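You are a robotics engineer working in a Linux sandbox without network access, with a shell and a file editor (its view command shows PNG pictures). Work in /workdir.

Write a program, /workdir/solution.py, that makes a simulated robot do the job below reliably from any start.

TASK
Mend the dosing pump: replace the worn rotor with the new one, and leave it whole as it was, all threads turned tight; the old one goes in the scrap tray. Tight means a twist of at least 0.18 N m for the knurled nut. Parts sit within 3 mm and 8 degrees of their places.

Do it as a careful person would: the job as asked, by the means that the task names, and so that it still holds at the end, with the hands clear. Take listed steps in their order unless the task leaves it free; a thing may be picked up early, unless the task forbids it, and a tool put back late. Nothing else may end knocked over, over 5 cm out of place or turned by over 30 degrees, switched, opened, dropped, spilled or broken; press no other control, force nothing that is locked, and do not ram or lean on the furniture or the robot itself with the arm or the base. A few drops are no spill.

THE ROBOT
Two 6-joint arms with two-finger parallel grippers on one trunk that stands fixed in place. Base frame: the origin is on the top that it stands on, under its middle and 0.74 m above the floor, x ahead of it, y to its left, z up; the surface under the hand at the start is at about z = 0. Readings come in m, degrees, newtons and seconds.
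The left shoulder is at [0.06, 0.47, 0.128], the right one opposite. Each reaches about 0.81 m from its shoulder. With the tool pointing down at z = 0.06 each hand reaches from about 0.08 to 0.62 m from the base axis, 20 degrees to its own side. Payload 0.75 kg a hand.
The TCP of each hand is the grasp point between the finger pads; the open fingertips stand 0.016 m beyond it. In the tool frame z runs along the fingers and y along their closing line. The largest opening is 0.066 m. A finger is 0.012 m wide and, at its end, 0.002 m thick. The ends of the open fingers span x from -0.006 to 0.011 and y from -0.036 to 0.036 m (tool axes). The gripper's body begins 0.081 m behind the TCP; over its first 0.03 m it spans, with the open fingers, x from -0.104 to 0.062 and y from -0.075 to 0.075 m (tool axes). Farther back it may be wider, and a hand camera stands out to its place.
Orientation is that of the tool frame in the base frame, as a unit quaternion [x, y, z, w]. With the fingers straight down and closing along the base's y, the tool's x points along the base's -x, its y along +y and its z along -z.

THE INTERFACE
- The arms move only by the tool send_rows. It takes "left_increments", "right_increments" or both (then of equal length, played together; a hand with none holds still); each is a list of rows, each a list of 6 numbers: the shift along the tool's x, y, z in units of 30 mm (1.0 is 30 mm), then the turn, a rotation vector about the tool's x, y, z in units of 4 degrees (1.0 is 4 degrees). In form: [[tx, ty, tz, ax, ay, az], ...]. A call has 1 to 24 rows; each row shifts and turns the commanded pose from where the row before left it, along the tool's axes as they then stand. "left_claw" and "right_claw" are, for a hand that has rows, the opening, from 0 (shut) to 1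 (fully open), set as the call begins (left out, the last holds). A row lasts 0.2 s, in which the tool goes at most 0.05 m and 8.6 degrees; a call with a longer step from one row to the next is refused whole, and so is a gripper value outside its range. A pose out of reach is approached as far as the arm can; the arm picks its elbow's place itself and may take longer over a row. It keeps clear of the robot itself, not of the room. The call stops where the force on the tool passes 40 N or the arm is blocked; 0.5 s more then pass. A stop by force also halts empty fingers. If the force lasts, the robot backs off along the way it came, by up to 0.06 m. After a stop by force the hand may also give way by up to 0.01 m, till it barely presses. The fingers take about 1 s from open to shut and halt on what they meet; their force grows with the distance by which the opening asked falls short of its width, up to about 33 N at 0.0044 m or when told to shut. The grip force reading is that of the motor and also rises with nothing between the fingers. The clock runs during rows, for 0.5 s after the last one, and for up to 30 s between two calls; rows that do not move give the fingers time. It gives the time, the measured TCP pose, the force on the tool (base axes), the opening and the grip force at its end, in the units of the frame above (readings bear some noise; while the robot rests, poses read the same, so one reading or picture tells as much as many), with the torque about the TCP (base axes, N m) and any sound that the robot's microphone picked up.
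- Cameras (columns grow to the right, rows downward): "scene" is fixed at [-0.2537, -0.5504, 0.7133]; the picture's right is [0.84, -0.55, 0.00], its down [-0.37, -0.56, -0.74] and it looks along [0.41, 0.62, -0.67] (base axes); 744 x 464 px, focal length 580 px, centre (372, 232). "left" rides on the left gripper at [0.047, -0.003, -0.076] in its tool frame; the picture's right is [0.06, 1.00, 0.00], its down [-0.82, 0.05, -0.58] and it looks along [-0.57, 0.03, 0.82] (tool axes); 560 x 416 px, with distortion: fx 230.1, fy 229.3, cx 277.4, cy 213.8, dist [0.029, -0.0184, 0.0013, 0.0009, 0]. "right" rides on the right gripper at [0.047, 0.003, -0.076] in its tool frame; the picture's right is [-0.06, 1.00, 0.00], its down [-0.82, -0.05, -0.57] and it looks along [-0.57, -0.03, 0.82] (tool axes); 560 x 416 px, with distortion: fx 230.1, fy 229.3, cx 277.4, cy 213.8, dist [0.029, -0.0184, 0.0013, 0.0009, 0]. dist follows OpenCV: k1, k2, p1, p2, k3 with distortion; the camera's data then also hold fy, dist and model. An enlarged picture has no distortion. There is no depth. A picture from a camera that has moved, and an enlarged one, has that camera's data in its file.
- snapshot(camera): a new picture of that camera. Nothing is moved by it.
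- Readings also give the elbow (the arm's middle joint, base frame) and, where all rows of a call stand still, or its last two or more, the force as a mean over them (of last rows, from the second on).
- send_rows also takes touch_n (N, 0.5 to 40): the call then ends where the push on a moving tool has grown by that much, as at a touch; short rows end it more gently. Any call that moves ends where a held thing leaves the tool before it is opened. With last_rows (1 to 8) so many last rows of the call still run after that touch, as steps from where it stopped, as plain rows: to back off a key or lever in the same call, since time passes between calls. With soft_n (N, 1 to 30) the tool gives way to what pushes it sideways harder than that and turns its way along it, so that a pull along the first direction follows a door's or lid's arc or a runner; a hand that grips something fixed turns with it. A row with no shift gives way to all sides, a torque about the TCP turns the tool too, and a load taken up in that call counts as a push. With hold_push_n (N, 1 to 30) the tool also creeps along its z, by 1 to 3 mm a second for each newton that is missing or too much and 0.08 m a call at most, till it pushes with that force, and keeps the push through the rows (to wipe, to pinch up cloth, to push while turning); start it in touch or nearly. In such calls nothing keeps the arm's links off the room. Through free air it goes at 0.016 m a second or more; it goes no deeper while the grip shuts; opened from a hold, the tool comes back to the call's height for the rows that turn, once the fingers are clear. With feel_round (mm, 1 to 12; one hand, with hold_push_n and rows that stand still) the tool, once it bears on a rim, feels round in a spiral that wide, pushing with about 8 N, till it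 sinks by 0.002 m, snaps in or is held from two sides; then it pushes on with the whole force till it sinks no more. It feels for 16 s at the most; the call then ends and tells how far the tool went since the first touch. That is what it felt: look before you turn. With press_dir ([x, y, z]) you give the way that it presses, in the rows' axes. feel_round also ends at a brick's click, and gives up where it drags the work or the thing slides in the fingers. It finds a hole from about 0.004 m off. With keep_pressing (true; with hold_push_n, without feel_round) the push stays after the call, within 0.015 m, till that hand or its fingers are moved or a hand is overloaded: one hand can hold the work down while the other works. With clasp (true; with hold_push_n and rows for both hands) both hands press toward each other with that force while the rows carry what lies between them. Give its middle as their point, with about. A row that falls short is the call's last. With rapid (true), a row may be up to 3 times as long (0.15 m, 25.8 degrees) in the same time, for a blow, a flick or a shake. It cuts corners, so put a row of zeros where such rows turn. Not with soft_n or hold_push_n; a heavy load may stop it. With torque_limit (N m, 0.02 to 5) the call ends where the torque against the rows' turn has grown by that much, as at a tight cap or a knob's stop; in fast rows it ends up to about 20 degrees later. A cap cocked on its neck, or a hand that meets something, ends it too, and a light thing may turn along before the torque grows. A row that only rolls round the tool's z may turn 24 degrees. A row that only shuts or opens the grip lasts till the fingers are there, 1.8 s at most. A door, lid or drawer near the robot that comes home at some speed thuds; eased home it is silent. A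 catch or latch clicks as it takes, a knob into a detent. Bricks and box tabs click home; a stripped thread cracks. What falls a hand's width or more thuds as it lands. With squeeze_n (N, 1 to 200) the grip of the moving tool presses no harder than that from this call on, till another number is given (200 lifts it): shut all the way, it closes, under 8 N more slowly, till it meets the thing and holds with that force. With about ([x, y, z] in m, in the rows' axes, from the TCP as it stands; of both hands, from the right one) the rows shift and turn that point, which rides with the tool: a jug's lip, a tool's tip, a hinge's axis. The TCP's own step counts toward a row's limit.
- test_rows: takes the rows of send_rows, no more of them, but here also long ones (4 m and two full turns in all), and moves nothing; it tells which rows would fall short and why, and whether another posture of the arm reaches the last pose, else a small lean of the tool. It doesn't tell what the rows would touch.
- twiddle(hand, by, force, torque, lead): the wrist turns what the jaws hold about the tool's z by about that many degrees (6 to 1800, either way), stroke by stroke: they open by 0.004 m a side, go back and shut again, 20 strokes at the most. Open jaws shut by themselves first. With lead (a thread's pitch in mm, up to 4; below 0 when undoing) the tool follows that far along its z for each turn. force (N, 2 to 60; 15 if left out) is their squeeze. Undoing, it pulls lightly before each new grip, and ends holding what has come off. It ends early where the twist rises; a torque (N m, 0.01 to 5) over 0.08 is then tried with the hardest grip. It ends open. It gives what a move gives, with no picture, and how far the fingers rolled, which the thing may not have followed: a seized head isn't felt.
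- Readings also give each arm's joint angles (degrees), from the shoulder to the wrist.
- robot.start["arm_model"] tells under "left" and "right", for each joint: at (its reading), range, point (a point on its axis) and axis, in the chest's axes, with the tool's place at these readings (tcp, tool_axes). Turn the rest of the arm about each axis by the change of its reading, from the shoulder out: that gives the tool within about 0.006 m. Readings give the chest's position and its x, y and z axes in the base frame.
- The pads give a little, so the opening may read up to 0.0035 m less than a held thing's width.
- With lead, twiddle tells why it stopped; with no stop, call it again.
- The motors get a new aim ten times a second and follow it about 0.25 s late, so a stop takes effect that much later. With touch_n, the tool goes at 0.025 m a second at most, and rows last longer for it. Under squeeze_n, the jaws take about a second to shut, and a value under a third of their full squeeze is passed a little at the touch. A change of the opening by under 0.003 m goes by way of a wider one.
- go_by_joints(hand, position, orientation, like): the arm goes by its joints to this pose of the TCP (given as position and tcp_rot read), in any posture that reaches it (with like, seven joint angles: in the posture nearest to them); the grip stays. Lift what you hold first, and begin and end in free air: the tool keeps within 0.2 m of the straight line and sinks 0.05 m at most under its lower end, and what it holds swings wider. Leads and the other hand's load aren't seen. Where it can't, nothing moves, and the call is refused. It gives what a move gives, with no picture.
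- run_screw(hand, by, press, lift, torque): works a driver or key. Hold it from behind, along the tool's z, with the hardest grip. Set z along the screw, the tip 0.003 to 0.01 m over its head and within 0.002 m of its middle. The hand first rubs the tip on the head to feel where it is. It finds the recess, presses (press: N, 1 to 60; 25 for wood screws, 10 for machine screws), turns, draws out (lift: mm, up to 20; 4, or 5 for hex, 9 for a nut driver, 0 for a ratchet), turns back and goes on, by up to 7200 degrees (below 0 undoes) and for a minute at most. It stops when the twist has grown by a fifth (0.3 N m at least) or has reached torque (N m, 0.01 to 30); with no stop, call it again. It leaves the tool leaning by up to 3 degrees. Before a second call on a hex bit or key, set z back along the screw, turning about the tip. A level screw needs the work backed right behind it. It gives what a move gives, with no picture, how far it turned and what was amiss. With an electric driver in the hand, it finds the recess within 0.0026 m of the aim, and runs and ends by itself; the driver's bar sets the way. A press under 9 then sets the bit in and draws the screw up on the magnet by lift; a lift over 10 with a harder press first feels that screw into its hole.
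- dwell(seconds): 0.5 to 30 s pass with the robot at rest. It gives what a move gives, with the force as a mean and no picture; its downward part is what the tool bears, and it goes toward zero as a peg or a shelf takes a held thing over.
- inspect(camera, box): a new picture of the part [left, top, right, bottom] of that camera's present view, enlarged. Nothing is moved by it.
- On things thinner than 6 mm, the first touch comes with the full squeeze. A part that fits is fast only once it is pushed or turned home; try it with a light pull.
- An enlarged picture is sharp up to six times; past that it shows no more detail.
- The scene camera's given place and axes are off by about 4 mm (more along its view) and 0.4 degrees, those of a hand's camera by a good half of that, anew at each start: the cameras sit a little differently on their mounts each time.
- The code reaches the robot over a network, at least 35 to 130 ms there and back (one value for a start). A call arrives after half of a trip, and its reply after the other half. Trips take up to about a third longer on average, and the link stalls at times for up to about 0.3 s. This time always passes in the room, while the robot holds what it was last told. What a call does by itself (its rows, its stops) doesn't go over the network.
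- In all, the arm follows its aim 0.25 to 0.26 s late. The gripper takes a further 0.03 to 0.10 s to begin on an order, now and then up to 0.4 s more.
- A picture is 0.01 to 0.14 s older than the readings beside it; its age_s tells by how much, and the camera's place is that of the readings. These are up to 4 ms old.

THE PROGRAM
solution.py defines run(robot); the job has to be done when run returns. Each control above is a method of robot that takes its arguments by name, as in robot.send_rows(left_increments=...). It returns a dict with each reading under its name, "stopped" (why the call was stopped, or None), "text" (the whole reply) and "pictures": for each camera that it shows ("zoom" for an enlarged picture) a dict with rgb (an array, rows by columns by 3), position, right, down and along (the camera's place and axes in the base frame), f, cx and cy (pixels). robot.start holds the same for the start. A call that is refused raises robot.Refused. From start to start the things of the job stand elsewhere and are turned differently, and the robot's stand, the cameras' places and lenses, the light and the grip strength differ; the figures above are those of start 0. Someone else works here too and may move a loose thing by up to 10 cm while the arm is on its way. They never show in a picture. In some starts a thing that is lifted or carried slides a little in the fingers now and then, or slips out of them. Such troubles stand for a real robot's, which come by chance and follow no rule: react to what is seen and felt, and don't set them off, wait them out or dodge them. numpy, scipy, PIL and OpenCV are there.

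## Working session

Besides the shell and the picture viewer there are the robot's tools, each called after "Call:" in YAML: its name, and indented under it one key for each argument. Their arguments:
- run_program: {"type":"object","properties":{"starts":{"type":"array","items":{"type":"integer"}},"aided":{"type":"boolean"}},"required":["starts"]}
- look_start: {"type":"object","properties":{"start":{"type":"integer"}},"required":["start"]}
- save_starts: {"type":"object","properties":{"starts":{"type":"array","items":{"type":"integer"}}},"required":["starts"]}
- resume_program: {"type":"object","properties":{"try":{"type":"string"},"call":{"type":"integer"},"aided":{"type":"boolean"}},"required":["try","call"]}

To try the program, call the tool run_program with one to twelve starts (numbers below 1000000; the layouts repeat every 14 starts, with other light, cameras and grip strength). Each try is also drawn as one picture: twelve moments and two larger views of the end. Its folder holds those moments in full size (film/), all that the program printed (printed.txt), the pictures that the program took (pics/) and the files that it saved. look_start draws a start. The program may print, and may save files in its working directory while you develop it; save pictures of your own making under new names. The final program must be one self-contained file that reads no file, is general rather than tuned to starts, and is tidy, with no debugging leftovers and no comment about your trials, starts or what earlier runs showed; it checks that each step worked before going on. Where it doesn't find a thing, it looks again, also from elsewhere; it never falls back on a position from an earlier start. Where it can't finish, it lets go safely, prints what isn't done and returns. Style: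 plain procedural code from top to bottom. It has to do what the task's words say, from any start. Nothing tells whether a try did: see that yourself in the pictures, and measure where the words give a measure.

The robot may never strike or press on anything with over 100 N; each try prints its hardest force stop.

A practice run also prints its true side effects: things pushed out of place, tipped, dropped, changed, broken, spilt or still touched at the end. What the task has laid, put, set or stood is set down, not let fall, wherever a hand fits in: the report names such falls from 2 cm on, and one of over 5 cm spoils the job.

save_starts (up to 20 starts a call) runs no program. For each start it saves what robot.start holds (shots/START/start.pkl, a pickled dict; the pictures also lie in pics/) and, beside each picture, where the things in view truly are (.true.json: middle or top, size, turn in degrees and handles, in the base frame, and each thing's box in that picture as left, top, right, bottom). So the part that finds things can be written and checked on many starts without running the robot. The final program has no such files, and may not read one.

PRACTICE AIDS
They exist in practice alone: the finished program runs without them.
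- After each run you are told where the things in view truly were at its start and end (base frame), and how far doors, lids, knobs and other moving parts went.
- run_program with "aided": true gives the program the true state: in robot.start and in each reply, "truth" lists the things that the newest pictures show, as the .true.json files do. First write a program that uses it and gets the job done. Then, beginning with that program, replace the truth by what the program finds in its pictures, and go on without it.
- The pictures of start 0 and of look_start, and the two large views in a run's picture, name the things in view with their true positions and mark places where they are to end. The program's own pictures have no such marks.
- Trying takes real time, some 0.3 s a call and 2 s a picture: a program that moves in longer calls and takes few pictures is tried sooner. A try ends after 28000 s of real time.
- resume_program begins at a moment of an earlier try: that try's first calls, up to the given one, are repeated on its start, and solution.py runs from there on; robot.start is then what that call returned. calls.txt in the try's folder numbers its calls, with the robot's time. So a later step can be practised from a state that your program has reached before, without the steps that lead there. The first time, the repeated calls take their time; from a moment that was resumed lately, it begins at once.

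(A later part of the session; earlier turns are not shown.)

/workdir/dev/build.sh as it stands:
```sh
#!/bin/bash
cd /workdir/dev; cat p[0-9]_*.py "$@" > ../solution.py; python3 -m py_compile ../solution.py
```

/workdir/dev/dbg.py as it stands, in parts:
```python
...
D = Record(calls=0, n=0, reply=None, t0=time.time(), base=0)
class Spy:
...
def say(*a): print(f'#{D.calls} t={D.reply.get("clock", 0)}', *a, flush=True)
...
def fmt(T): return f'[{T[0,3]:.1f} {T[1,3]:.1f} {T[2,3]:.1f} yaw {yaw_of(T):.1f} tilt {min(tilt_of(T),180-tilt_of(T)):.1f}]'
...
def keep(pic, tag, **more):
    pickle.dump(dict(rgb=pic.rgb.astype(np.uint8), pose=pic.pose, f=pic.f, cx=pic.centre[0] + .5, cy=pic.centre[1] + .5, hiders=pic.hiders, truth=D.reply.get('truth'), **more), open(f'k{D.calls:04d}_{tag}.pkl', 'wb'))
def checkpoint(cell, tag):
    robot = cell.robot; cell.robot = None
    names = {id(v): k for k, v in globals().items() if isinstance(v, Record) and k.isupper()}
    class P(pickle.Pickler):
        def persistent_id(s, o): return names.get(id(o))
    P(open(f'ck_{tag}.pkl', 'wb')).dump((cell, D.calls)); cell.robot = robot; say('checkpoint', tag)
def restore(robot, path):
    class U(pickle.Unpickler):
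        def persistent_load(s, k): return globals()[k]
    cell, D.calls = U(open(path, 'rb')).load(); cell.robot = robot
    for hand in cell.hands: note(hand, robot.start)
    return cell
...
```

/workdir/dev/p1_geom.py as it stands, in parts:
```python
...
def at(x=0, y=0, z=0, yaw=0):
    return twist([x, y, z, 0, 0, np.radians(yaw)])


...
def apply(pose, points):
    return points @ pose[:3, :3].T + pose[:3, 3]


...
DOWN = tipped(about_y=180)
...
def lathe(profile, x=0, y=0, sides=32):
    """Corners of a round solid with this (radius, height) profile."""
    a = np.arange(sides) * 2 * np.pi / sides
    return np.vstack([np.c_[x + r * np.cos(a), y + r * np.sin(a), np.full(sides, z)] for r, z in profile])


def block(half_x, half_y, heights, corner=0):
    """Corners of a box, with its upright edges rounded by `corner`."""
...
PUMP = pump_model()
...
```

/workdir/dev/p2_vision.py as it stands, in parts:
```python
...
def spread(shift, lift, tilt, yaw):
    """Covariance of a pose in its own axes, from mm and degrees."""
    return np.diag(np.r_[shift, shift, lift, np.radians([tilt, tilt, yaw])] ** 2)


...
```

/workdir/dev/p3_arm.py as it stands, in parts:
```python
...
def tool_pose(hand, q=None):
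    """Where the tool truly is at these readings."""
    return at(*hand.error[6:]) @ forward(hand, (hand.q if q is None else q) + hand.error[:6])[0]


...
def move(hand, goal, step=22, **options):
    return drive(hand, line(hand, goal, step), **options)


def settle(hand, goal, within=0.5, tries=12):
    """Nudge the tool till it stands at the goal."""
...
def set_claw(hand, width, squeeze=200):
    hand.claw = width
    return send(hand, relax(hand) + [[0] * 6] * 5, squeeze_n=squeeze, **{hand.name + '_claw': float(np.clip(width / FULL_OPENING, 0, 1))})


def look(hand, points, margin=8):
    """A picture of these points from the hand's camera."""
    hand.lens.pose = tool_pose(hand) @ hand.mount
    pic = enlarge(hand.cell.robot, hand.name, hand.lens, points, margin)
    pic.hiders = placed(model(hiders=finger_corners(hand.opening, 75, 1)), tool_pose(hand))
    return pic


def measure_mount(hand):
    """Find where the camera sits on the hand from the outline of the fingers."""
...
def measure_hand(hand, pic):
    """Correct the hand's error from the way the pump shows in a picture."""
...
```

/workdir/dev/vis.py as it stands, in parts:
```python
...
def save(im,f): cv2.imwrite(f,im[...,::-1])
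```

```bash
cd /workdir; cut -c1-260 runs/011_start0/printed.txt | sed -n 1,48p; ls runs/011_start0/*.pkl; cat > dev/kv.py <<'EOF'
import sys, pickle, numpy as np
from PIL import Image
out, cols, sc = sys.argv[1], int(sys.argv[2]), float(sys.argv[3])
ims = [Image.fromarray((255 * (pickle.load(open(f, 'rb'))['rgb'] / 255) ** 0.75).astype(np.uint8)) for f in sys.argv[4:]]
ims = [i.resize((int(i.width * sc), int(i.height * sc)), Image.LANCZOS) for i in ims]
w = max(i.width for i in ims); h = max(i.height for i in ims)
W = Image.new('RGB', (w * cols, h * ((len(ims) + cols - 1) // cols)))
for k, im in enumerate(ims): W.paste(im, ((k % cols) * w, (k // cols) * h))
W.save(out)
EOF
python3 dev/kv.py /tmp/m.png 3 0.7 $(ls runs/011_start0/k*nut*.pkl | head -5) $(ls runs/011_start0/k*cover*.pkl | sed -n 2p)
```

```text
#88 t=0 meas True 0.58 [133.9 45.8 122.3 yaw 0.7 tilt 0.1] [ 0.16 -0.6  -0.22] pump [133.0 0.8 0.0 yaw -91.0 tilt 0.0]
#93 t=0 [('dosing pump', [0.133, 0.002, 0.05], -90.0, 0), ('pump cover', [0.133, 0.002, 0.094], -90.0, 0), ('knurled nut', [0.134, 0.048, 0.11], -149.0, 1), ('knurled nut', [0.133, -0.044, 0.104], -90.0, 0), ('worn rotor', [0.134, 0.002, 0.082], -90.0, 0)]
#94 t=175.8 lifted [133.6 46.8 145.4 yaw 0.1 tilt 0.1] [0.9, -2.2, -8.2] 24.9
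#95 t=0 [('dosing pump', [0.133, 0.002, 0.05], -90.0, 0), ('pump cover', [0.133, 0.002, 0.094], -90.0, 0), ('knurled nut', [0.134, 0.048, 0.134], -149.0, 1), ('knurled nut', [0.133, -0.044, 0.104], -90.0, 0), ('worn rotor', [0.134, 0.002, 0.082], -90.0, 0)]
#97 t=0 meas True 0.54 [200.0 123.8 152.7 yaw 0.2 tilt 0.9] [ 1.28 -0.3   0.33] pump [133.0 0.8 0.0 yaw -91.0 tilt 0.0]
#100 t=0 [('dosing pump', [0.133, 0.002, 0.05], -90.0, 0), ('pump cover', [0.133, 0.002, 0.094], -90.0, 0), ('knurled nut', [0.199, 0.127, 0.024], -149.0, 0), ('knurled nut', [0.133, -0.044, 0.104], -90.0, 0), ('worn rotor', [0.134, 0.002, 0.082], -90.0, 0)]
#101 t=181.8 4 [-0.13 -0.48  2.57] [2.0, -2.1, 5.3]
#102 t=182.8 0 [-0.21  0.2  -0.15] [0.1, 1.5, 9.4]
#103 t=183.6 -2 [-0.21  0.2  -0.15] [-1.4, 5.2, 11.7]
#104 t=185.0 -4 [ 0.14 -0.89 -4.3 ] [-1.3, 3.4, 12.4]
#106 t=0 [('dosing pump', [0.133, 0.002, 0.05], -90.0, 0), ('pump cover', [0.133, 0.002, 0.094], -90.0, 0), ('knurled nut', [0.199, 0.126, 0.016], -147.0, 0), ('knurled nut', [0.133, -0.044, 0.104], -90.0, 0), ('worn rotor', [0.134, 0.002, 0.082], -90.0, 0)]
#108 t=0 [('dosing pump', [0.133, 0.002, 0.05], -90.0, 0), ('pump cover', [0.133, 0.002, 0.094], -90.0, 0), ('knurled nut', [0.199, 0.126, 0.016], -147.0, 0), ('knurled nut', [0.133, -0.044, 0.104], -90.0, 0), ('worn rotor', [0.134, 0.002, 0.082], -90.0, 0)]
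#109 t=190.4 checkpoint nut
#112 t=0 meas True 0.46 [128.5 -47.7 162.0 yaw -124.7 tilt 0.7] [-1.99 -1.96  0.46] pump [133.0 0.8 0.0 yaw -91.0 tilt 0.0]
#116 t=0 meas True 0.46 [132.1 -44.4 116.3 yaw -125.1 tilt 0.2] [-0.35  0.62 -0.13] pump [133.0 0.8 0.0 yaw -91.0 tilt 0.0]
#124 t=212.3 0 True 6 [ 0.13 -0.68  0.  ] [ 1.1   1.08 -3.4 ] ([2.6, -11.6, 0.9], [0.48, 0.02, -0.06], 22.5, 32.9)
#127 t=219.8 1 True 1 [0.53 0.32 0.23] [0.99 1.4  1.4 ] ([2.6, -15.7, 5.1], [0.34, 0.03, -0.03], 25.0, 9.1)
#133 t=229.8 2 True 4 [ 0.44 -0.38  0.15] [0.79 1.4  0.82] ([-0.9, 4.3, 0.2], [-0.23, -0.02, -0.07], 25.1, 9.4)
#136 t=237.4 3 True 1 [-0.17  0.32 -0.52] [1.39 1.09 0.21] ([0.1, 4.4, -0.1], [-0.25, -0.12, -0.01], 24.9, 8.8)
#139 t=244.9 4 True 1 [ 0.33  0.42 -0.17] [0.8  1.   0.59] ([1.0, -0.7, 0.8], [-0.22, -0.21, 0.02], 24.8, 8.4)
#142 t=252.5 5 True 1 [ 0.43  0.43 -0.05] [ 0.8   0.89 -0.31] ([-0.4, 1.6, 0.0], [-0.4, -0.2, -0.06], 25.0, 8.7)
#145 t=260.0 6 True 1 [ 0.53  0.04 -0.13] [0.6 1.  0.6] ([1.3, 0.6, 0.2], [-0.31, -0.11, -0.05], 25.0, 9.1)
#154 t=272.4 7 True 7 [ 0.43 -0.16 -0.79] [0.6  0.9  2.69] ([-0.5, 3.2, 0.2], [-0.31, -0.16, -0.02], 25.1, 9.3)
#161 t=283.1 8 True 5 [ 0.23 -0.47  0.14] [0.89 1.79 0.41] ([-2.1, 16.7, -0.3], [-0.29, -0.14, -0.06], 25.1, 9.1)
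#164 t=290.6 9 True 1 [0.23 0.22 0.19] [1.19 1.6  0.59] ([-0.5, 9.9, 0.2], [-0.14, -0.1, 0.02], 24.9, 8.5)
#169 t=299.8 10 True 3 [-0.27  0.13 -1.4 ] [1.6  1.09 0.31] ([1.7, -14.6, 4.6], [0.12, 0.03, -0.02], 24.8, 9.1)
#170 t=0 meas True 0.46 [132.9 -43.6 117.5 yaw -124.5 tilt 0.1] [-0.11 -0.12 -0.03] pump [133.3 1.4 0.0 yaw -90.4 tilt 0.0]
#170 t=0 [('dosing pump', [0.134, 0.003, 0.05], -90.0, 0), ('pump cover', [0.134, 0.003, 0.094], -90.0, 0), ('knurled nut', [0.199, 0.126, 0.016], -147.0, 0), ('knurled nut', [0.134, -0.044, 0.11], 3.0, 0), ('worn rotor', [0.134, 0.003, 0.082], -90.0, 0)]
#180 t=0 meas True 0.56 [133.6 -45.0 121.6 yaw -0.1 tilt 0.1] [ 0.58  0.05 -0.51] pump [133.3 1.4 0.0 yaw -90.4 tilt 0.0]
#186 t=0 [('dosing pump', [0.134, 0.003, 0.05], -90.0, 0), ('pump cover', [0.134, 0.003, 0.094], -90.0, 0), ('knurled nut', [0.199, 0.126, 0.016], -147.0, 0), ('knurled nut', [0.134, -0.044, 0.11], 3.0, 0), ('worn rotor', [0.134, 0.003, 0.082], -90.0, 0)]
#187 t=318.9 lifted [133.3 -43.8 144.9 yaw 0.3 tilt 0.1] [0.3, -1.9, -6.7] 24.9
#188 t=0 [('dosing pump', [0.134, 0.003, 0.05], -90.0, 0), ('pump cover', [0.134, 0.003, 0.094], -90.0, 0), ('knurled nut', [0.199, 0.126, 0.016], -147.0, 0), ('knurled nut', [0.134, -0.042, 0.133], 3.0, 0), ('worn rotor', [0.134, 0.003, 0.082], -90.0, 0)]
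#190 t=0 meas True 0.47 [151.4 134.4 154.5 yaw 0.3 tilt 0.7] [1.18 0.42 0.03] pump [133.3 1.4 0.0 yaw -90.4 tilt 0.0]
#194 t=0 [('dosing pump', [0.134, 0.003, 0.05], -90.0, 0), ('pump cover', [0.134, 0.003, 0.094], -90.0, 0), ('knurled nut', [0.199, 0.126, 0.016], -147.0, 0), ('knurled nut', [0.15, 0.136, 0.023], 3.0, 0), ('worn rotor', [0.134, 0.003, 0.082], -90.0, 0)]
#195 t=326.4 4 [0.76 0.64 3.39] [0.3, -2.7, 5.1]
#196 t=327.4 0 [0.17 1.15 0.19] [-0.1, -2.3, 10.7]
#197 t=328.3 -2 [0.17 0.95 0.18] [-1.7, 7.1, 14.0]
#198 t=330.1 -4 [ 0.4  -1.11 -4.87] [0.9, 1.4, 15.2]
#200 t=0 [('dosing pump', [0.134, 0.003, 0.05], -90.0, 0), ('pump cover', [0.134, 0.003, 0.094], -90.0, 0), ('knurled nut', [0.199, 0.126, 0.016], -147.0, 0), ('knurled nut', [0.15, 0.136, 0.016], 4.0, 0), ('worn rotor', [0.134, 0.003, 0.082], -90.0, 0)]
#202 t=0 [('dosing pump', [0.134, 0.003, 0.05], -90.0, 0), ('pump cover', [0.134, 0.003, 0.094], -90.0, 0), ('knurled nut', [0.199, 0.126, 0.016], -147.0, 0), ('knurled nut', [0.15, 0.136, 0.016], 4.0, 0), ('worn rotor', [0.134, 0.003, 0.082], -90.0, 0)]
#203 t=335.7 checkpoint nut
#206 t=0 meas True 0.59 [121.3 -0.9 198.7 yaw -0.4 tilt 0.2] [ 0.38 -0.65  0.42] pump [133.3 1.4 0.0 yaw -90.4 tilt 0.0]
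#209 t=0 meas True 0.67 [131.4 -1.3 147.9 yaw -0.2 tilt 0.4] [-0.31  0.25 -0.72] pump [133.3 1.4 0.0 yaw -90.4 tilt 0.0]
#212 t=0 meas True 0.64 [134.5 2.0 143.5 yaw 85.2 tilt 0.4] [-0.73  0.94  0.62] pump [133.3 1.3 0.0 yaw -90.4 tilt 0.0]
#216 t=0 meas True 0.61 [134.9 1.1 147.0 yaw -90.3 tilt 0.4] [-0.1  -1.03 -0.1 ] pump [133.3 1.4 0.0 yaw -90.4 tilt 0.0]
#219 t=0 meas True 0.63 [166.1 0.9 137.2 yaw 0.2 tilt 0.0] [ 0.56  0.23 -0.26] pump [133.3 1.4 0.0 yaw -90.4 tilt 0.0]
#222 t=0 meas True 0.63 [134.9 31.8 141.6 yaw -44.7 tilt 0.3] [-0.06  0.26 -0.06] pump [133.3 1.4 0.0 yaw -90.4 tilt 0.0]
#223 t=0 checkpoint nuts_off
runs/011_start0/ck_nut.pkl
runs/011_start0/ck_nuts_off.pkl
runs/011_start0/k0093_nutgrip.pkl
runs/011_start0/k0095_nutlift.pkl
runs/011_start0/k0100_nutlow.pkl
runs/011_start0/k0106_nutdown.pkl
runs/011_start0/k0108_nutabove.pkl
runs/011_start0/k0186_nutgrip.pkl
runs/011_start0/k0188_nutlift.pkl
runs/011_start0/k0194_nutlow.pkl
runs/011_start0/k0200_nutdown.pkl
runs/011_start0/k0202_nutabove.pkl
runs/011_start0/k0207_cover.pkl
runs/011_start0/k0210_cover.pkl
runs/011_start0/k0213_cover.pkl
runs/011_start0/k0217_cover.pkl
runs/011_start0/k0220_cover.pkl
runs/011_start0/k0223_cover.pkl
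```

View /tmp/m.png

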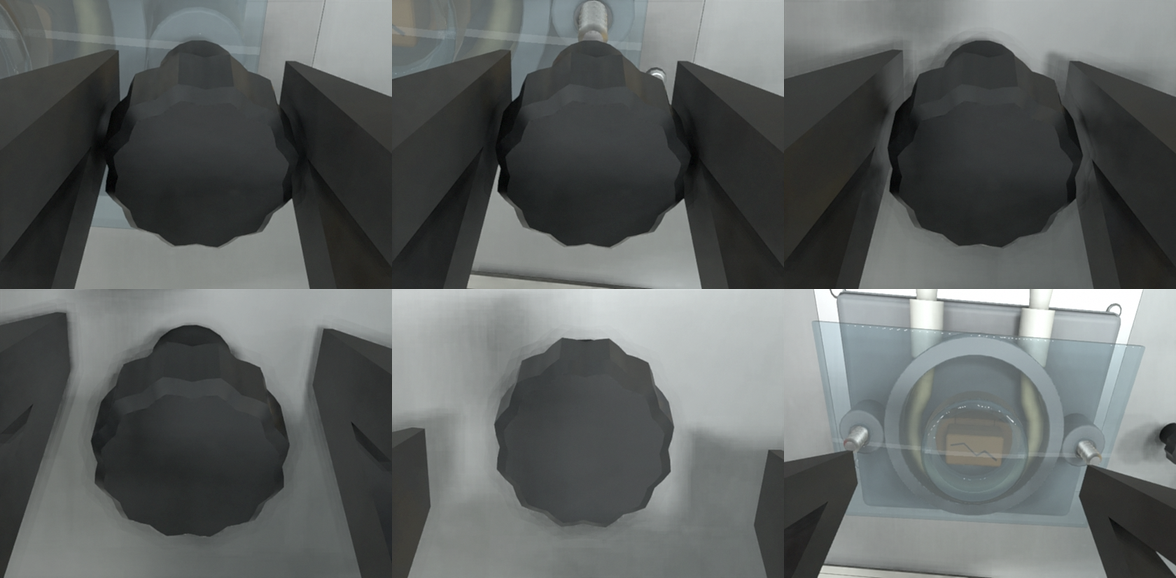

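```bash
cd /workdir; python3 dev/kv.py /tmp/m.png 2 1.0 runs/011_start0/k0207_cover.pkl runs/011_start0/k0213_cover.pkl runs/011_start0/k0217_cover.pkl runs/011_start0/k0220_cover.pkl
```

```text
(no output)
```

View /tmp/m.png

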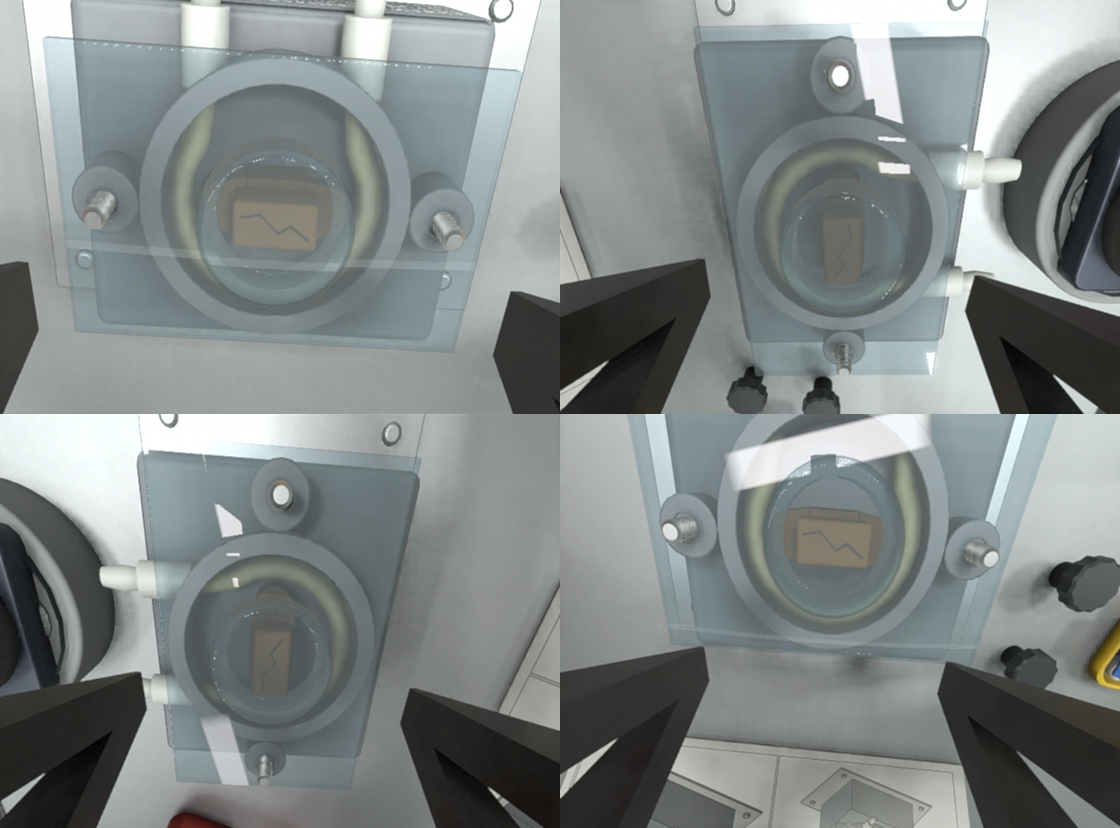

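```bash
cd /workdir/dev; cat > x5.py <<'EOF'
def run(robot):
    robot = Spy(robot)
    cell = restore(robot, '/workdir/runs/011_start0/ck_nuts_off.pkl')
    L, R = cell.hands
    def meas():
        pic = look(L, apply(cell.pump, PUMP.corners), 40 if L.measured_at is None else 8); T0 = tool_pose(L)
        say('meas', measure_hand(L, pic), round(D.found.score, 2), fmt(tool_pose(L)), tool_pose(L)[:3, 3] - T0[:3, 3], 'pump', fmt(cell.pump))
        return pic
    def snap(tag, pts, margin=15):
        pic = look(L, pts, margin); keep(pic, tag, tool=tool_pose(L), q=L.q, pump=cell.pump, opening=L.opening); return pic
    def tr(): say([(t['name'], t['centre'], t['yaw'], t['tilt']) for t in D.reply['truth'] if t['name'] in ('pump cover', 'dosing pump', 'worn rotor', 'new rotor')])
    cell.pump_doubt = spread(1.5, 0, 0, 1); meas()
    def goal(z, yaw=90): return cell.pump @ at(z=z, yaw=yaw) @ DOWN
    set_claw(L, 56)
    move(L, goal(135)); meas(); settle(L, goal(125)); move(L, goal(106), step=5); settle(L, goal(106)); meas(); settle(L, goal(106))
    C = block(57, 38, [0, 20])
    snap('covpre', apply(cell.pump @ at(z=84), C), 6)
    set_claw(L, 0, 200); T0 = tool_pose(L); grasp = inv(T0) @ cell.pump @ at(z=84); say(L.opening, D.reply['left_grasp_force'], fmt(T0))
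    snap('covgrip', apply(T0 @ grasp, C), 6); tr()
    r = move(L, goal(135), step=3); say('lifted', fmt(tool_pose(L)), r['left_wrist_force'], L.opening)
    snap('covlift', apply(tool_pose(L) @ grasp, C), 6); tr()
    h = T0[2, 3] - 84 + 4; spot = (115, 300)
    move(L, at(*spot, 190) @ DOWN); meas(); move(L, at(*spot, h + 22) @ DOWN); settle(L, at(*spot, h + 8) @ DOWN)
    snap('covlow', apply(tool_pose(L) @ grasp, C)); tr()
    for dz in (4, 0, -2, -4):
        r = move(L, at(*spot, h + dz) @ DOWN, step=2); say(dz, tool_pose(L)[:3, 3] - [*spot, h], r['left_wrist_force'])
    set_claw(L, 60); T = tool_pose(L) @ grasp; snap('covdown', apply(T, C)); tr()
    for z, yaw in [(60, 0), (110, 0), (110, 60), (90, -70)]:
        move(L, at(*spot, z, yaw) @ DOWN); snap('covtray', apply(T, C))
    move(L, at(*spot, 170) @ DOWN)
    N = at(183, 191, 4)
    for dx, dy, z, yaw in [(0, 0, 100, 0), (0, 0, 60, -15), (0, 0, 60, 75), (0, 0, 60, -105), (20, 10, 70, -50)]:
        move(L, at(183 + dx, 191 + dy, z, yaw) @ DOWN); snap('new', apply(N, lathe([(24, 0), (24, 31)])), 6)
    move(L, at(183, 191, 170) @ DOWN)
    px, py = cell.pump[:2, 3]
    for dx, dy, z, yaw in [(-10, 0, 200, 0), (0, 0, 130, 0), (0, 0, 130, 85), (0, 0, 130, -90), (30, 0, 130, 0), (0, 30, 130, -45)]:
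        move(L, at(px + dx, py + dy, z, yaw) @ DOWN); meas(); snap('open', apply(cell.pump @ at(z=64), block(52, 38, [0, 36])), 6)
    checkpoint(cell, 'open')
EOF
./build.sh dbg.py x5.py
```

```text
(no output)
```

Call:
resume_program:
  try: "011_start0"
  call: 223
  aided: true

```text
start 0: the program ran to its end; ended at 455 s after 72 calls; force stops 2, the hardest at 40 N; side effects: none; picture: runs/012_start0/film.png
truly, at the start (base frame, m): dosing pump middle [0.133, 0.001, 0.05], turned -91.0 degrees; new rotor middle [0.183, 0.191, 0.02], turned -15.0 degrees; pump cover middle [0.133, 0.001, 0.094], turned -91.0 degrees; knurled nut middle [0.134, 0.047, 0.104], turned -91.0 degrees; knurled nut middle [0.133, -0.045, 0.104], turned -91.0 degrees; worn rotor middle [0.133, 0.001, 0.082], turned -91.0 degrees; scrap tray top [0.11, -0.239, 0.004], turned -113.0 degrees; dosing pump leaflet middle [0.373, -0.095, 0.133], turned -93.0 degrees; scrap tray middle [0.11, -0.239, 0.015], turned -113.0 degrees; spares tray middle [0.123, 0.287, 0.007], turned -98.0 degrees
truly, at the end (base frame, m): dosing pump middle [0.134, 0.002, 0.05], turned -90.0 degrees; new rotor middle [0.183, 0.191, 0.02], turned -15.0 degrees; pump cover middle [0.114, 0.299, 0.014], turned -89.0 degrees; knurled nut middle [0.198, 0.125, 0.016], turned -147.0 degrees; knurled nut middle [0.149, 0.136, 0.016], turned 4.0 degrees; worn rotor middle [0.134, 0.002, 0.082], turned -90.0 degrees; scrap tray top [0.11, -0.239, 0.004], turned -113.0 degrees; dosing pump leaflet middle [0.373, -0.095, 0.133], turned -93.0 degrees; spares tray middle [0.123, 0.287, 0.007], turned -98.0 degrees; scrap tray middle [0.11, -0.239, 0.015], turned -113.0 degrees
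 -90.8 tilt 0.0]
#237 t=374.3 39.0 32.5 [133.0 1.6 105.3 yaw -1.3 tilt 0.3]
#238 t=0 [('dosing pump', [0.134, 0.002, 0.05], -90.0, 0), ('new rotor', [0.183, 0.191, 0.02], -15.0, 0), ('pump cover', [0.134, 0.003, 0.094], -90.0, 0), ('worn rotor', [0.134, 0.002, 0.082], -90.0, 0)]
#239 t=377.1 lifted [132.5 1.8 134.1 yaw -0.8 tilt 0.1] [0.3, -2.0, -8.3] 39.0
#240 t=0 [('dosing pump', [0.134, 0.002, 0.05], -90.0, 0), ('new rotor', [0.183, 0.191, 0.02], -15.0, 0), ('pump cover', [0.133, 0.003, 0.123], -90.0, 0), ('worn rotor', [0.134, 0.002, 0.082], -90.0, 0)]
#242 t=0 meas True 0.37 [113.8 299.6 193.8 yaw -0.3 tilt 1.8] [-0.3   1.25 -0.15] pump [132.9 0.7 0.0 yaw -90.8 tilt 0.0]
#248 t=0 [('dosing pump', [0.134, 0.002, 0.05], -90.0, 0), ('new rotor', [0.183, 0.191, 0.02], -15.0, 0), ('pump cover', [0.114, 0.299, 0.021], -89.0, 1), ('worn rotor', [0.134, 0.002, 0.082], -90.0, 0)]
#249 t=388.3 4 [-0.   -0.58  3.65] [0.6, -1.1, 6.2]
#250 t=389.5 0 [-0.28 -0.46  1.45] [-1.3, 5.7, 30.8]
  #251 send_rows {} ['stops so far: 1, the hardest at 40 N', 'stopped in row 2 (left hand): the force on the tool passed its limit at 40 N (the readings are from after the stop); the commanded pose is now the measured one']
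#251 t=390.8 -2 [ 0.16 -0.44 -0.24] [1.5, -1.0, 3.0]
  #252 send_rows {} ['stops so far: 2, the hardest at 40 N', 'stopped in row 2 (left hand): the force on the tool passed its limit at 40 N (the readings are from after the stop); the commanded pose is now the measured one']
#252 t=392.0 -4 [ 0.16 -0.54 -0.24] [0.9, -2.3, 3.4]
#254 t=0 [('dosing pump', [0.134, 0.002, 0.05], -90.0, 0), ('new rotor', [0.183, 0.191, 0.02], -15.0, 0), ('pump cover', [0.114, 0.299, 0.014], -89.0, 0), ('worn rotor', [0.134, 0.002, 0.082], -90.0, 0)]
#278 t=0 meas True 0.73 [122.1 -2.6 194.9 yaw 0.1 tilt 0.9] [ 0.79 -0.69 -0.66] pump [132.9 0.7 0.0 yaw -90.8 tilt 0.0]
#281 t=0 meas True 0.7 [132.6 -0.5 123.8 yaw -0.0 tilt 0.6] [-0.3  -0.66 -0.32] pump [132.9 0.7 0.0 yaw -90.8 tilt 0.0]
#284 t=0 meas True 0.64 [133.7 2.2 124.6 yaw 85.0 tilt 0.7] [-0.45  0.61  0.27] pump [132.9 0.7 0.0 yaw -90.8 tilt 0.0]
#288 t=0 meas True 0.59 [132.7 -1.2 131.2 yaw -90.0 tilt 0.5] [-0.1  -0.97  0.2 ] pump [132.9 0.7 0.0 yaw -90.8 tilt 0.0]
#291 t=0 meas True 0.69 [163.5 2.4 127.8 yaw 0.2 tilt 0.5] [ 0.53  0.65 -0.38] pump [132.9 0.7 0.0 yaw -90.8 tilt 0.0]
#294 t=0 meas True 0.67 [133.0 29.8 132.5 yaw -45.1 tilt 0.2] [-0.22 -0.58 -0.21] pump [132.9 0.7 0.0 yaw -90.8 tilt 0.0]
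#295 t=0 checkpoint open
```

```bash
cd /workdir; ls runs/012_start0/k*; python3 dev/kv.py /tmp/m.png 3 0.7 $(ls runs/012_start0/k*cov*.pkl | sed -n '2,4p;6,8p')
```

```text
runs/012_start0/k0236_covpre.pkl
runs/012_start0/k0238_covgrip.pkl
runs/012_start0/k0240_covlift.pkl
runs/012_start0/k0248_covlow.pkl
runs/012_start0/k0254_covdown.pkl
runs/012_start0/k0256_covtray.pkl
runs/012_start0/k0258_covtray.pkl
runs/012_start0/k0260_covtray.pkl
runs/012_start0/k0263_covtray.pkl
runs/012_start0/k0266_new.pkl
runs/012_start0/k0268_new.pkl
runs/012_start0/k0270_new.pkl
runs/012_start0/k0273_new.pkl
runs/012_start0/k0275_new.pkl
runs/012_start0/k0279_open.pkl
runs/012_start0/k0282_open.pkl
runs/012_start0/k0285_open.pkl
runs/012_start0/k0289_open.pkl
runs/012_start0/k0292_open.pkl
runs/012_start0/k0295_open.pkl
```

View /tmp/m.png

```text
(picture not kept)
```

```bash
cd /workdir; python3 dev/kv.py /tmp/m2.png 3 0.75 $(ls runs/012_start0/k*new*.pkl | sed -n '2,4p') $(ls runs/012_start0/k*open*.pkl | sed -n '2,3p;6p')
```

```text
(no output)
```

View /tmp/m2.png

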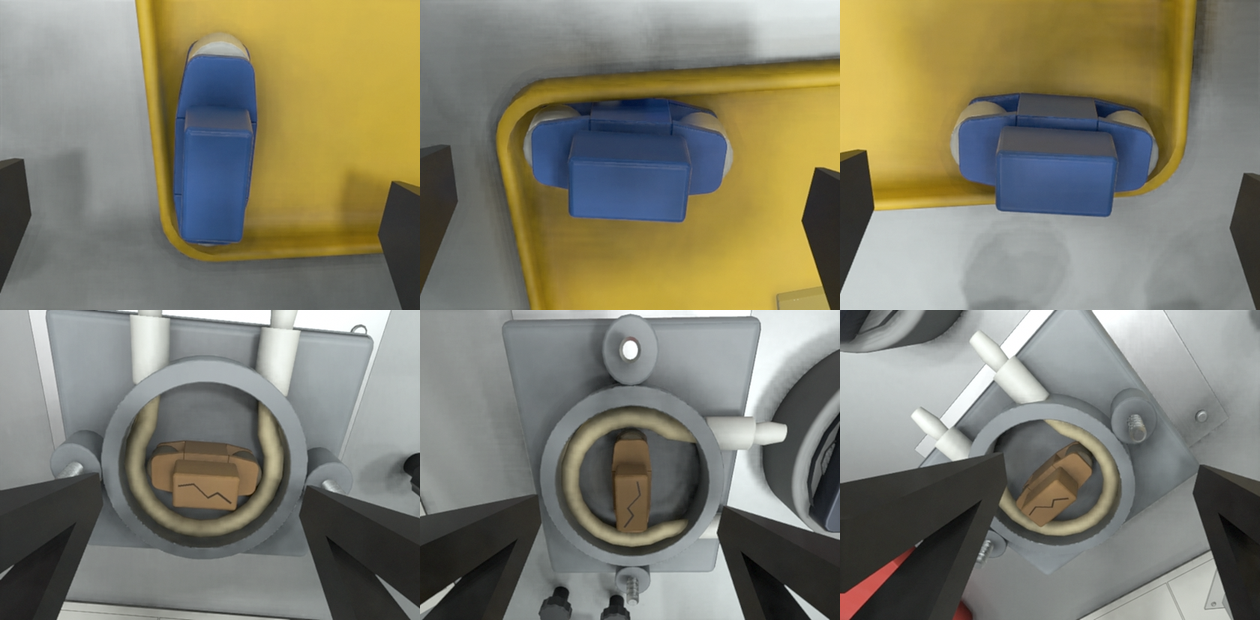

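```bash
cd /workdir/dev; cat > x6.py <<'EOF'
def run(robot):
    robot = Spy(robot)
    cell = restore(robot, '/workdir/runs/012_start0/ck_open.pkl')
    L, R = cell.hands
    H = R
    def meas():
        pic = look(H, apply(cell.pump, PUMP.corners), 40 if H.measured_at is None else 8); T0 = tool_pose(H)
        say('meas', measure_hand(H, pic), round(D.found.score, 2), fmt(tool_pose(H)), tool_pose(H)[:3, 3] - T0[:3, 3], 'pump', fmt(cell.pump))
        return pic
    def snap(tag, pts, margin=15):
        pic = look(H, pts, margin); keep(pic, tag, tool=tool_pose(H), q=H.q, pump=cell.pump, opening=H.opening); return pic
    def tr(): say([(t['name'], t.get('centre'), t['yaw'], t.get('tilt')) for t in D.reply['truth'] if t['name'] in ('dosing pump', 'worn rotor', 'new rotor')])
    px, py = cell.pump[:2, 3]
    move(L, at(px, py + 30, 200) @ DOWN); move(L, at(200, 300, 230) @ DOWN)
    move(R, at(px, py - 100, 250) @ DOWN); move(R, at(px - 10, py, 215) @ DOWN)
    say('mount', measure_mount(R), D.found.score); meas()
    def goal(z, yaw=180): return cell.pump @ at(z=z, yaw=yaw) @ DOWN
    set_claw(R, 30)
    move(R, goal(170, 135)); meas(); move(R, goal(135)); meas(); settle(R, goal(120)); move(R, goal(100), step=5); settle(R, goal(100)); meas(); settle(R, goal(100))
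    C = block(22, 8, [0, 31])
    snap('rotpre', apply(cell.pump @ at(z=66), C), 6)
    set_claw(R, 0, 200); T0 = tool_pose(R); grasp = inv(T0) @ cell.pump @ at(z=66); say(R.opening, D.reply['right_grasp_force'], fmt(T0))
    snap('rotgrip', apply(T0 @ grasp, C), 6); tr()
    r = move(R, goal(135), step=3); say('lifted', fmt(tool_pose(R)), r['right_wrist_force'], R.opening)
    snap('rotlift', apply(tool_pose(R) @ grasp, C), 6); tr()
    h = T0[2, 3] - 66 + 4; spot = (110, -225)
    move(R, at(*spot, 150) @ DOWN); meas(); snap('tray', apply(at(110, -239, 0, -113), block(75, 75, [0, 30]))); move(R, at(*spot, h + 12) @ DOWN)
    say(tool_pose(R)[:3, 3] - [*spot, h], D.reply['right_wrist_force'])
    r = move(R, at(*spot, h - 6) @ DOWN, step=1, touch_n=8); say(tool_pose(R)[:3, 3] - [*spot, h], r['right_wrist_force']); tr()
    set_claw(R, 30); snap('rotdown', apply(tool_pose(R) @ grasp, C)); tr()
    move(R, at(*spot, 170) @ DOWN)
    set_claw(R, 66)
    for dx, dy, z, yaw in [(-10, 0, 200, 0), (0, 0, 125, 0), (0, 0, 125, 90), (0, 0, 125, -80), (30, 0, 125, 0), (0, -30, 125, 45)]:
        move(R, at(px + dx, py + dy, z, yaw) @ DOWN); meas(); snap('empty', apply(cell.pump @ at(z=64), block(30, 30, [0, 20])), 6)
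    move(R, at(px, py - 30, 200) @ DOWN); move(R, at(200, -300, 230) @ DOWN)
    checkpoint(cell, 'empty')
EOF
./build.sh dbg.py x6.py
```

```text
(no output)
```

Call:
resume_program:
  try: "012_start0"
  call: 295
  aided: true

```text
start 0: the program ran to its end; ended at 565 s after 64 calls; force stops 2, the hardest at 40 N; side effects: none; picture: runs/013_start0/film.png
truly, at the start (base frame, m): dosing pump middle [0.133, 0.001, 0.05], turned -91.0 degrees; new rotor middle [0.183, 0.191, 0.02], turned -15.0 degrees; pump cover middle [0.133, 0.001, 0.094], turned -91.0 degrees; knurled nut middle [0.134, 0.047, 0.104], turned -91.0 degrees; knurled nut middle [0.133, -0.045, 0.104], turned -91.0 degrees; worn rotor middle [0.133, 0.001, 0.082], turned -91.0 degrees; scrap tray top [0.11, -0.239, 0.004], turned -113.0 degrees; dosing pump leaflet middle [0.373, -0.095, 0.133], turned -93.0 degrees; scrap tray middle [0.11, -0.239, 0.015], turned -113.0 degrees; spares tray middle [0.123, 0.287, 0.007], turned -98.0 degrees
truly, at the end (base frame, m): dosing pump middle [0.134, 0.002, 0.05], turned -90.0 degrees; new rotor middle [0.183, 0.191, 0.02], turned -15.0 degrees; pump cover middle [0.114, 0.299, 0.014], turned -89.0 degrees; knurled nut middle [0.198, 0.125, 0.016], turned -147.0 degrees; knurled nut middle [0.149, 0.136, 0.016], turned 4.0 degrees; worn rotor middle [0.115, -0.222, 0.02], turned -180.0 degrees; scrap tray top [0.11, -0.239, 0.004], turned -113.0 degrees; spares tray middle [0.123, 0.287, 0.007], turned -98.0 degrees; scrap tray middle [0.11, -0.239, 0.015], turned -113.0 degrees; dosing pump leaflet middle [0.373, -0.095, 0.133], turned -93.0 degrees
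#300 t=0 mount True 0.9550613918527069
#301 t=0 meas True 0.83 [119.3 7.2 207.2 yaw 0.5 tilt 1.0] [-3.18  4.59 -1.88] pump [132.9 0.7 0.0 yaw -90.8 tilt 0.0]
#304 t=0 meas True 0.77 [131.9 0.6 165.4 yaw 44.0 tilt 0.5] [-0.16 -0.09 -0.44] pump [132.9 0.7 0.0 yaw -90.8 tilt 0.0]
#306 t=0 meas True 0.67 [133.2 -1.1 131.4 yaw 88.9 tilt 0.7] [-0.23 -0.23  0.4 ] pump [132.9 0.7 0.0 yaw -90.8 tilt 0.0]
#315 t=0 meas True 0.63 [133.2 1.2 101.4 yaw 89.0 tilt 0.5] [0.12 0.27 0.17] pump [132.9 0.7 0.0 yaw -90.8 tilt 0.0]
#326 t=514.2 10.8 33.6 [132.5 0.9 100.7 yaw 89.1 tilt 0.4]
#327 t=0 [('dosing pump', [0.134, 0.002, 0.05], -90.0, 0), ('new rotor', [0.183, 0.191, 0.02], -15.0, 0), ('worn rotor', [0.133, 0.002, 0.082], -90.0, 0)]
#328 t=517.4 lifted [134.2 -0.2 134.5 yaw 89.1 tilt 0.2] [1.0, 3.9, -6.7] 10.8
#329 t=0 [('dosing pump', [0.134, 0.002, 0.05], -90.0, 0), ('new rotor', [0.183, 0.191, 0.02], -15.0, 0), ('worn rotor', [0.135, 0.001, 0.115], -90.0, 0)]
#331 t=0 meas True 0.54 [106.0 -226.3 154.2 yaw -0.4 tilt 1.1] [-5.25 -1.12 -0.38] pump [132.9 0.7 0.0 yaw -90.8 tilt 0.0]
#333 t=523.6 [ 0.86  0.41 13.53] [-0.8, 1.7, 4.6]
  #334 send_rows {'touch_n': 8} ['stops so far: 2, the hardest at 40 N', "stopped in row 17 (right hand): the force on the tool changed by as much as was asked; the commanded pose now lies on the row's line, as far along as the tool got"]
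#334 t=527.7 [0.72 0.05 0.08] [0.3, -1.0, -1.1]
#334 t=527.7 [('dosing pump', [0.134, 0.002, 0.05], -90.0, 0), ('new rotor', [0.183, 0.191, 0.02], -15.0, 0), ('worn rotor', [0.115, -0.222, 0.02], -180.0, 0)]
#336 t=0 [('dosing pump', [0.134, 0.002, 0.05], -90.0, 0), ('new rotor', [0.183, 0.191, 0.02], -15.0, 0), ('worn rotor', [0.115, -0.222, 0.02], -180.0, 0)]
#340 t=0 meas True 0.74 [124.2 2.4 191.7 yaw 0.3 tilt 1.3] [ 0.68  0.79 -0.32] pump [132.9 0.7 0.0 yaw -90.8 tilt 0.0]
#343 t=0 meas True 0.72 [132.4 0.1 115.4 yaw 0.0 tilt 1.5] [ 0.33 -0.08 -0.88] pump [132.9 0.7 0.0 yaw -90.8 tilt 0.0]
#346 t=0 meas True 0.59 [133.1 1.6 116.6 yaw 89.6 tilt 0.7] [-0.65  0.79  0.77] pump [132.9 0.7 0.0 yaw -90.8 tilt 0.0]
#350 t=0 meas True 0.67 [131.4 1.3 124.0 yaw -79.7 tilt 0.3] [-0.12 -1.33 -0.1 ] pump [132.9 0.7 0.0 yaw -90.8 tilt 0.0]
#353 t=0 meas True 0.69 [161.2 2.1 125.6 yaw -0.1 tilt 0.2] [0.72 0.67 0.05] pump [132.9 0.7 0.0 yaw -90.8 tilt 0.0]
#356 t=0 meas True 0.68 [133.1 -27.8 128.8 yaw 45.1 tilt 0.6] [-0.43  0.55  0.54] pump [132.9 0.7 0.0 yaw -90.8 tilt 0.0]
#359 t=565.3 checkpoint empty
```

```bash
cd /workdir; python3 dev/kv.py /tmp/m2.png 3 0.75 $(ls runs/013_start0/k*rot*.pkl | sed -n '1p;3p') runs/013_start0/k*tray.pkl $(ls runs/013_start0/k*empty.pkl | sed -n '2,3p;6p')
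```

```text
(no output)
```

View /tmp/m2.png

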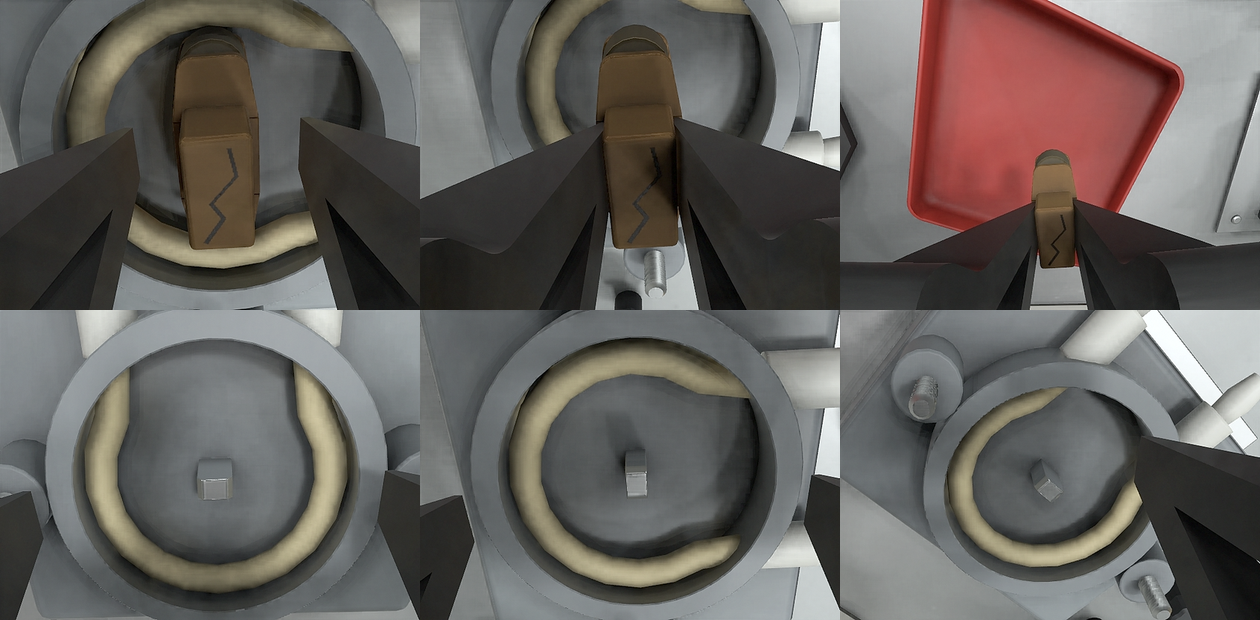

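```bash
cd /workdir; python3 - <<'EOF'
import pickle, numpy as np, cv2
ims=[]
for f,box in [('runs/012_start0/k0273_new.pkl',(120,100,460,320)),('runs/012_start0/k0275_new.pkl',(110,70,450,350)),('runs/012_start0/k0268_new.pkl',(180,30,400,350)),('runs/011_start0/k0106_nutdown.pkl',(110,30,440,370))]:
    im=pickle.load(open(f,'rb'))['rgb'][box[1]:box[3],box[0]:box[2]]
    im=(255*(im/255)**0.55).astype(np.uint8); s=min(620/im.shape[1],480/im.shape[0])
    im=cv2.resize(im,None,fx=s,fy=s,interpolation=cv2.INTER_CUBIC); o=np.zeros((480,620,3),np.uint8); o[:im.shape[0],:im.shape[1]]=im; ims.append(o)
cv2.imwrite('/tmp/m.png',np.vstack([np.hstack(ims[:2]),np.hstack(ims[2:])])[...,::-1])
EOF
```

```text
(no output)
```

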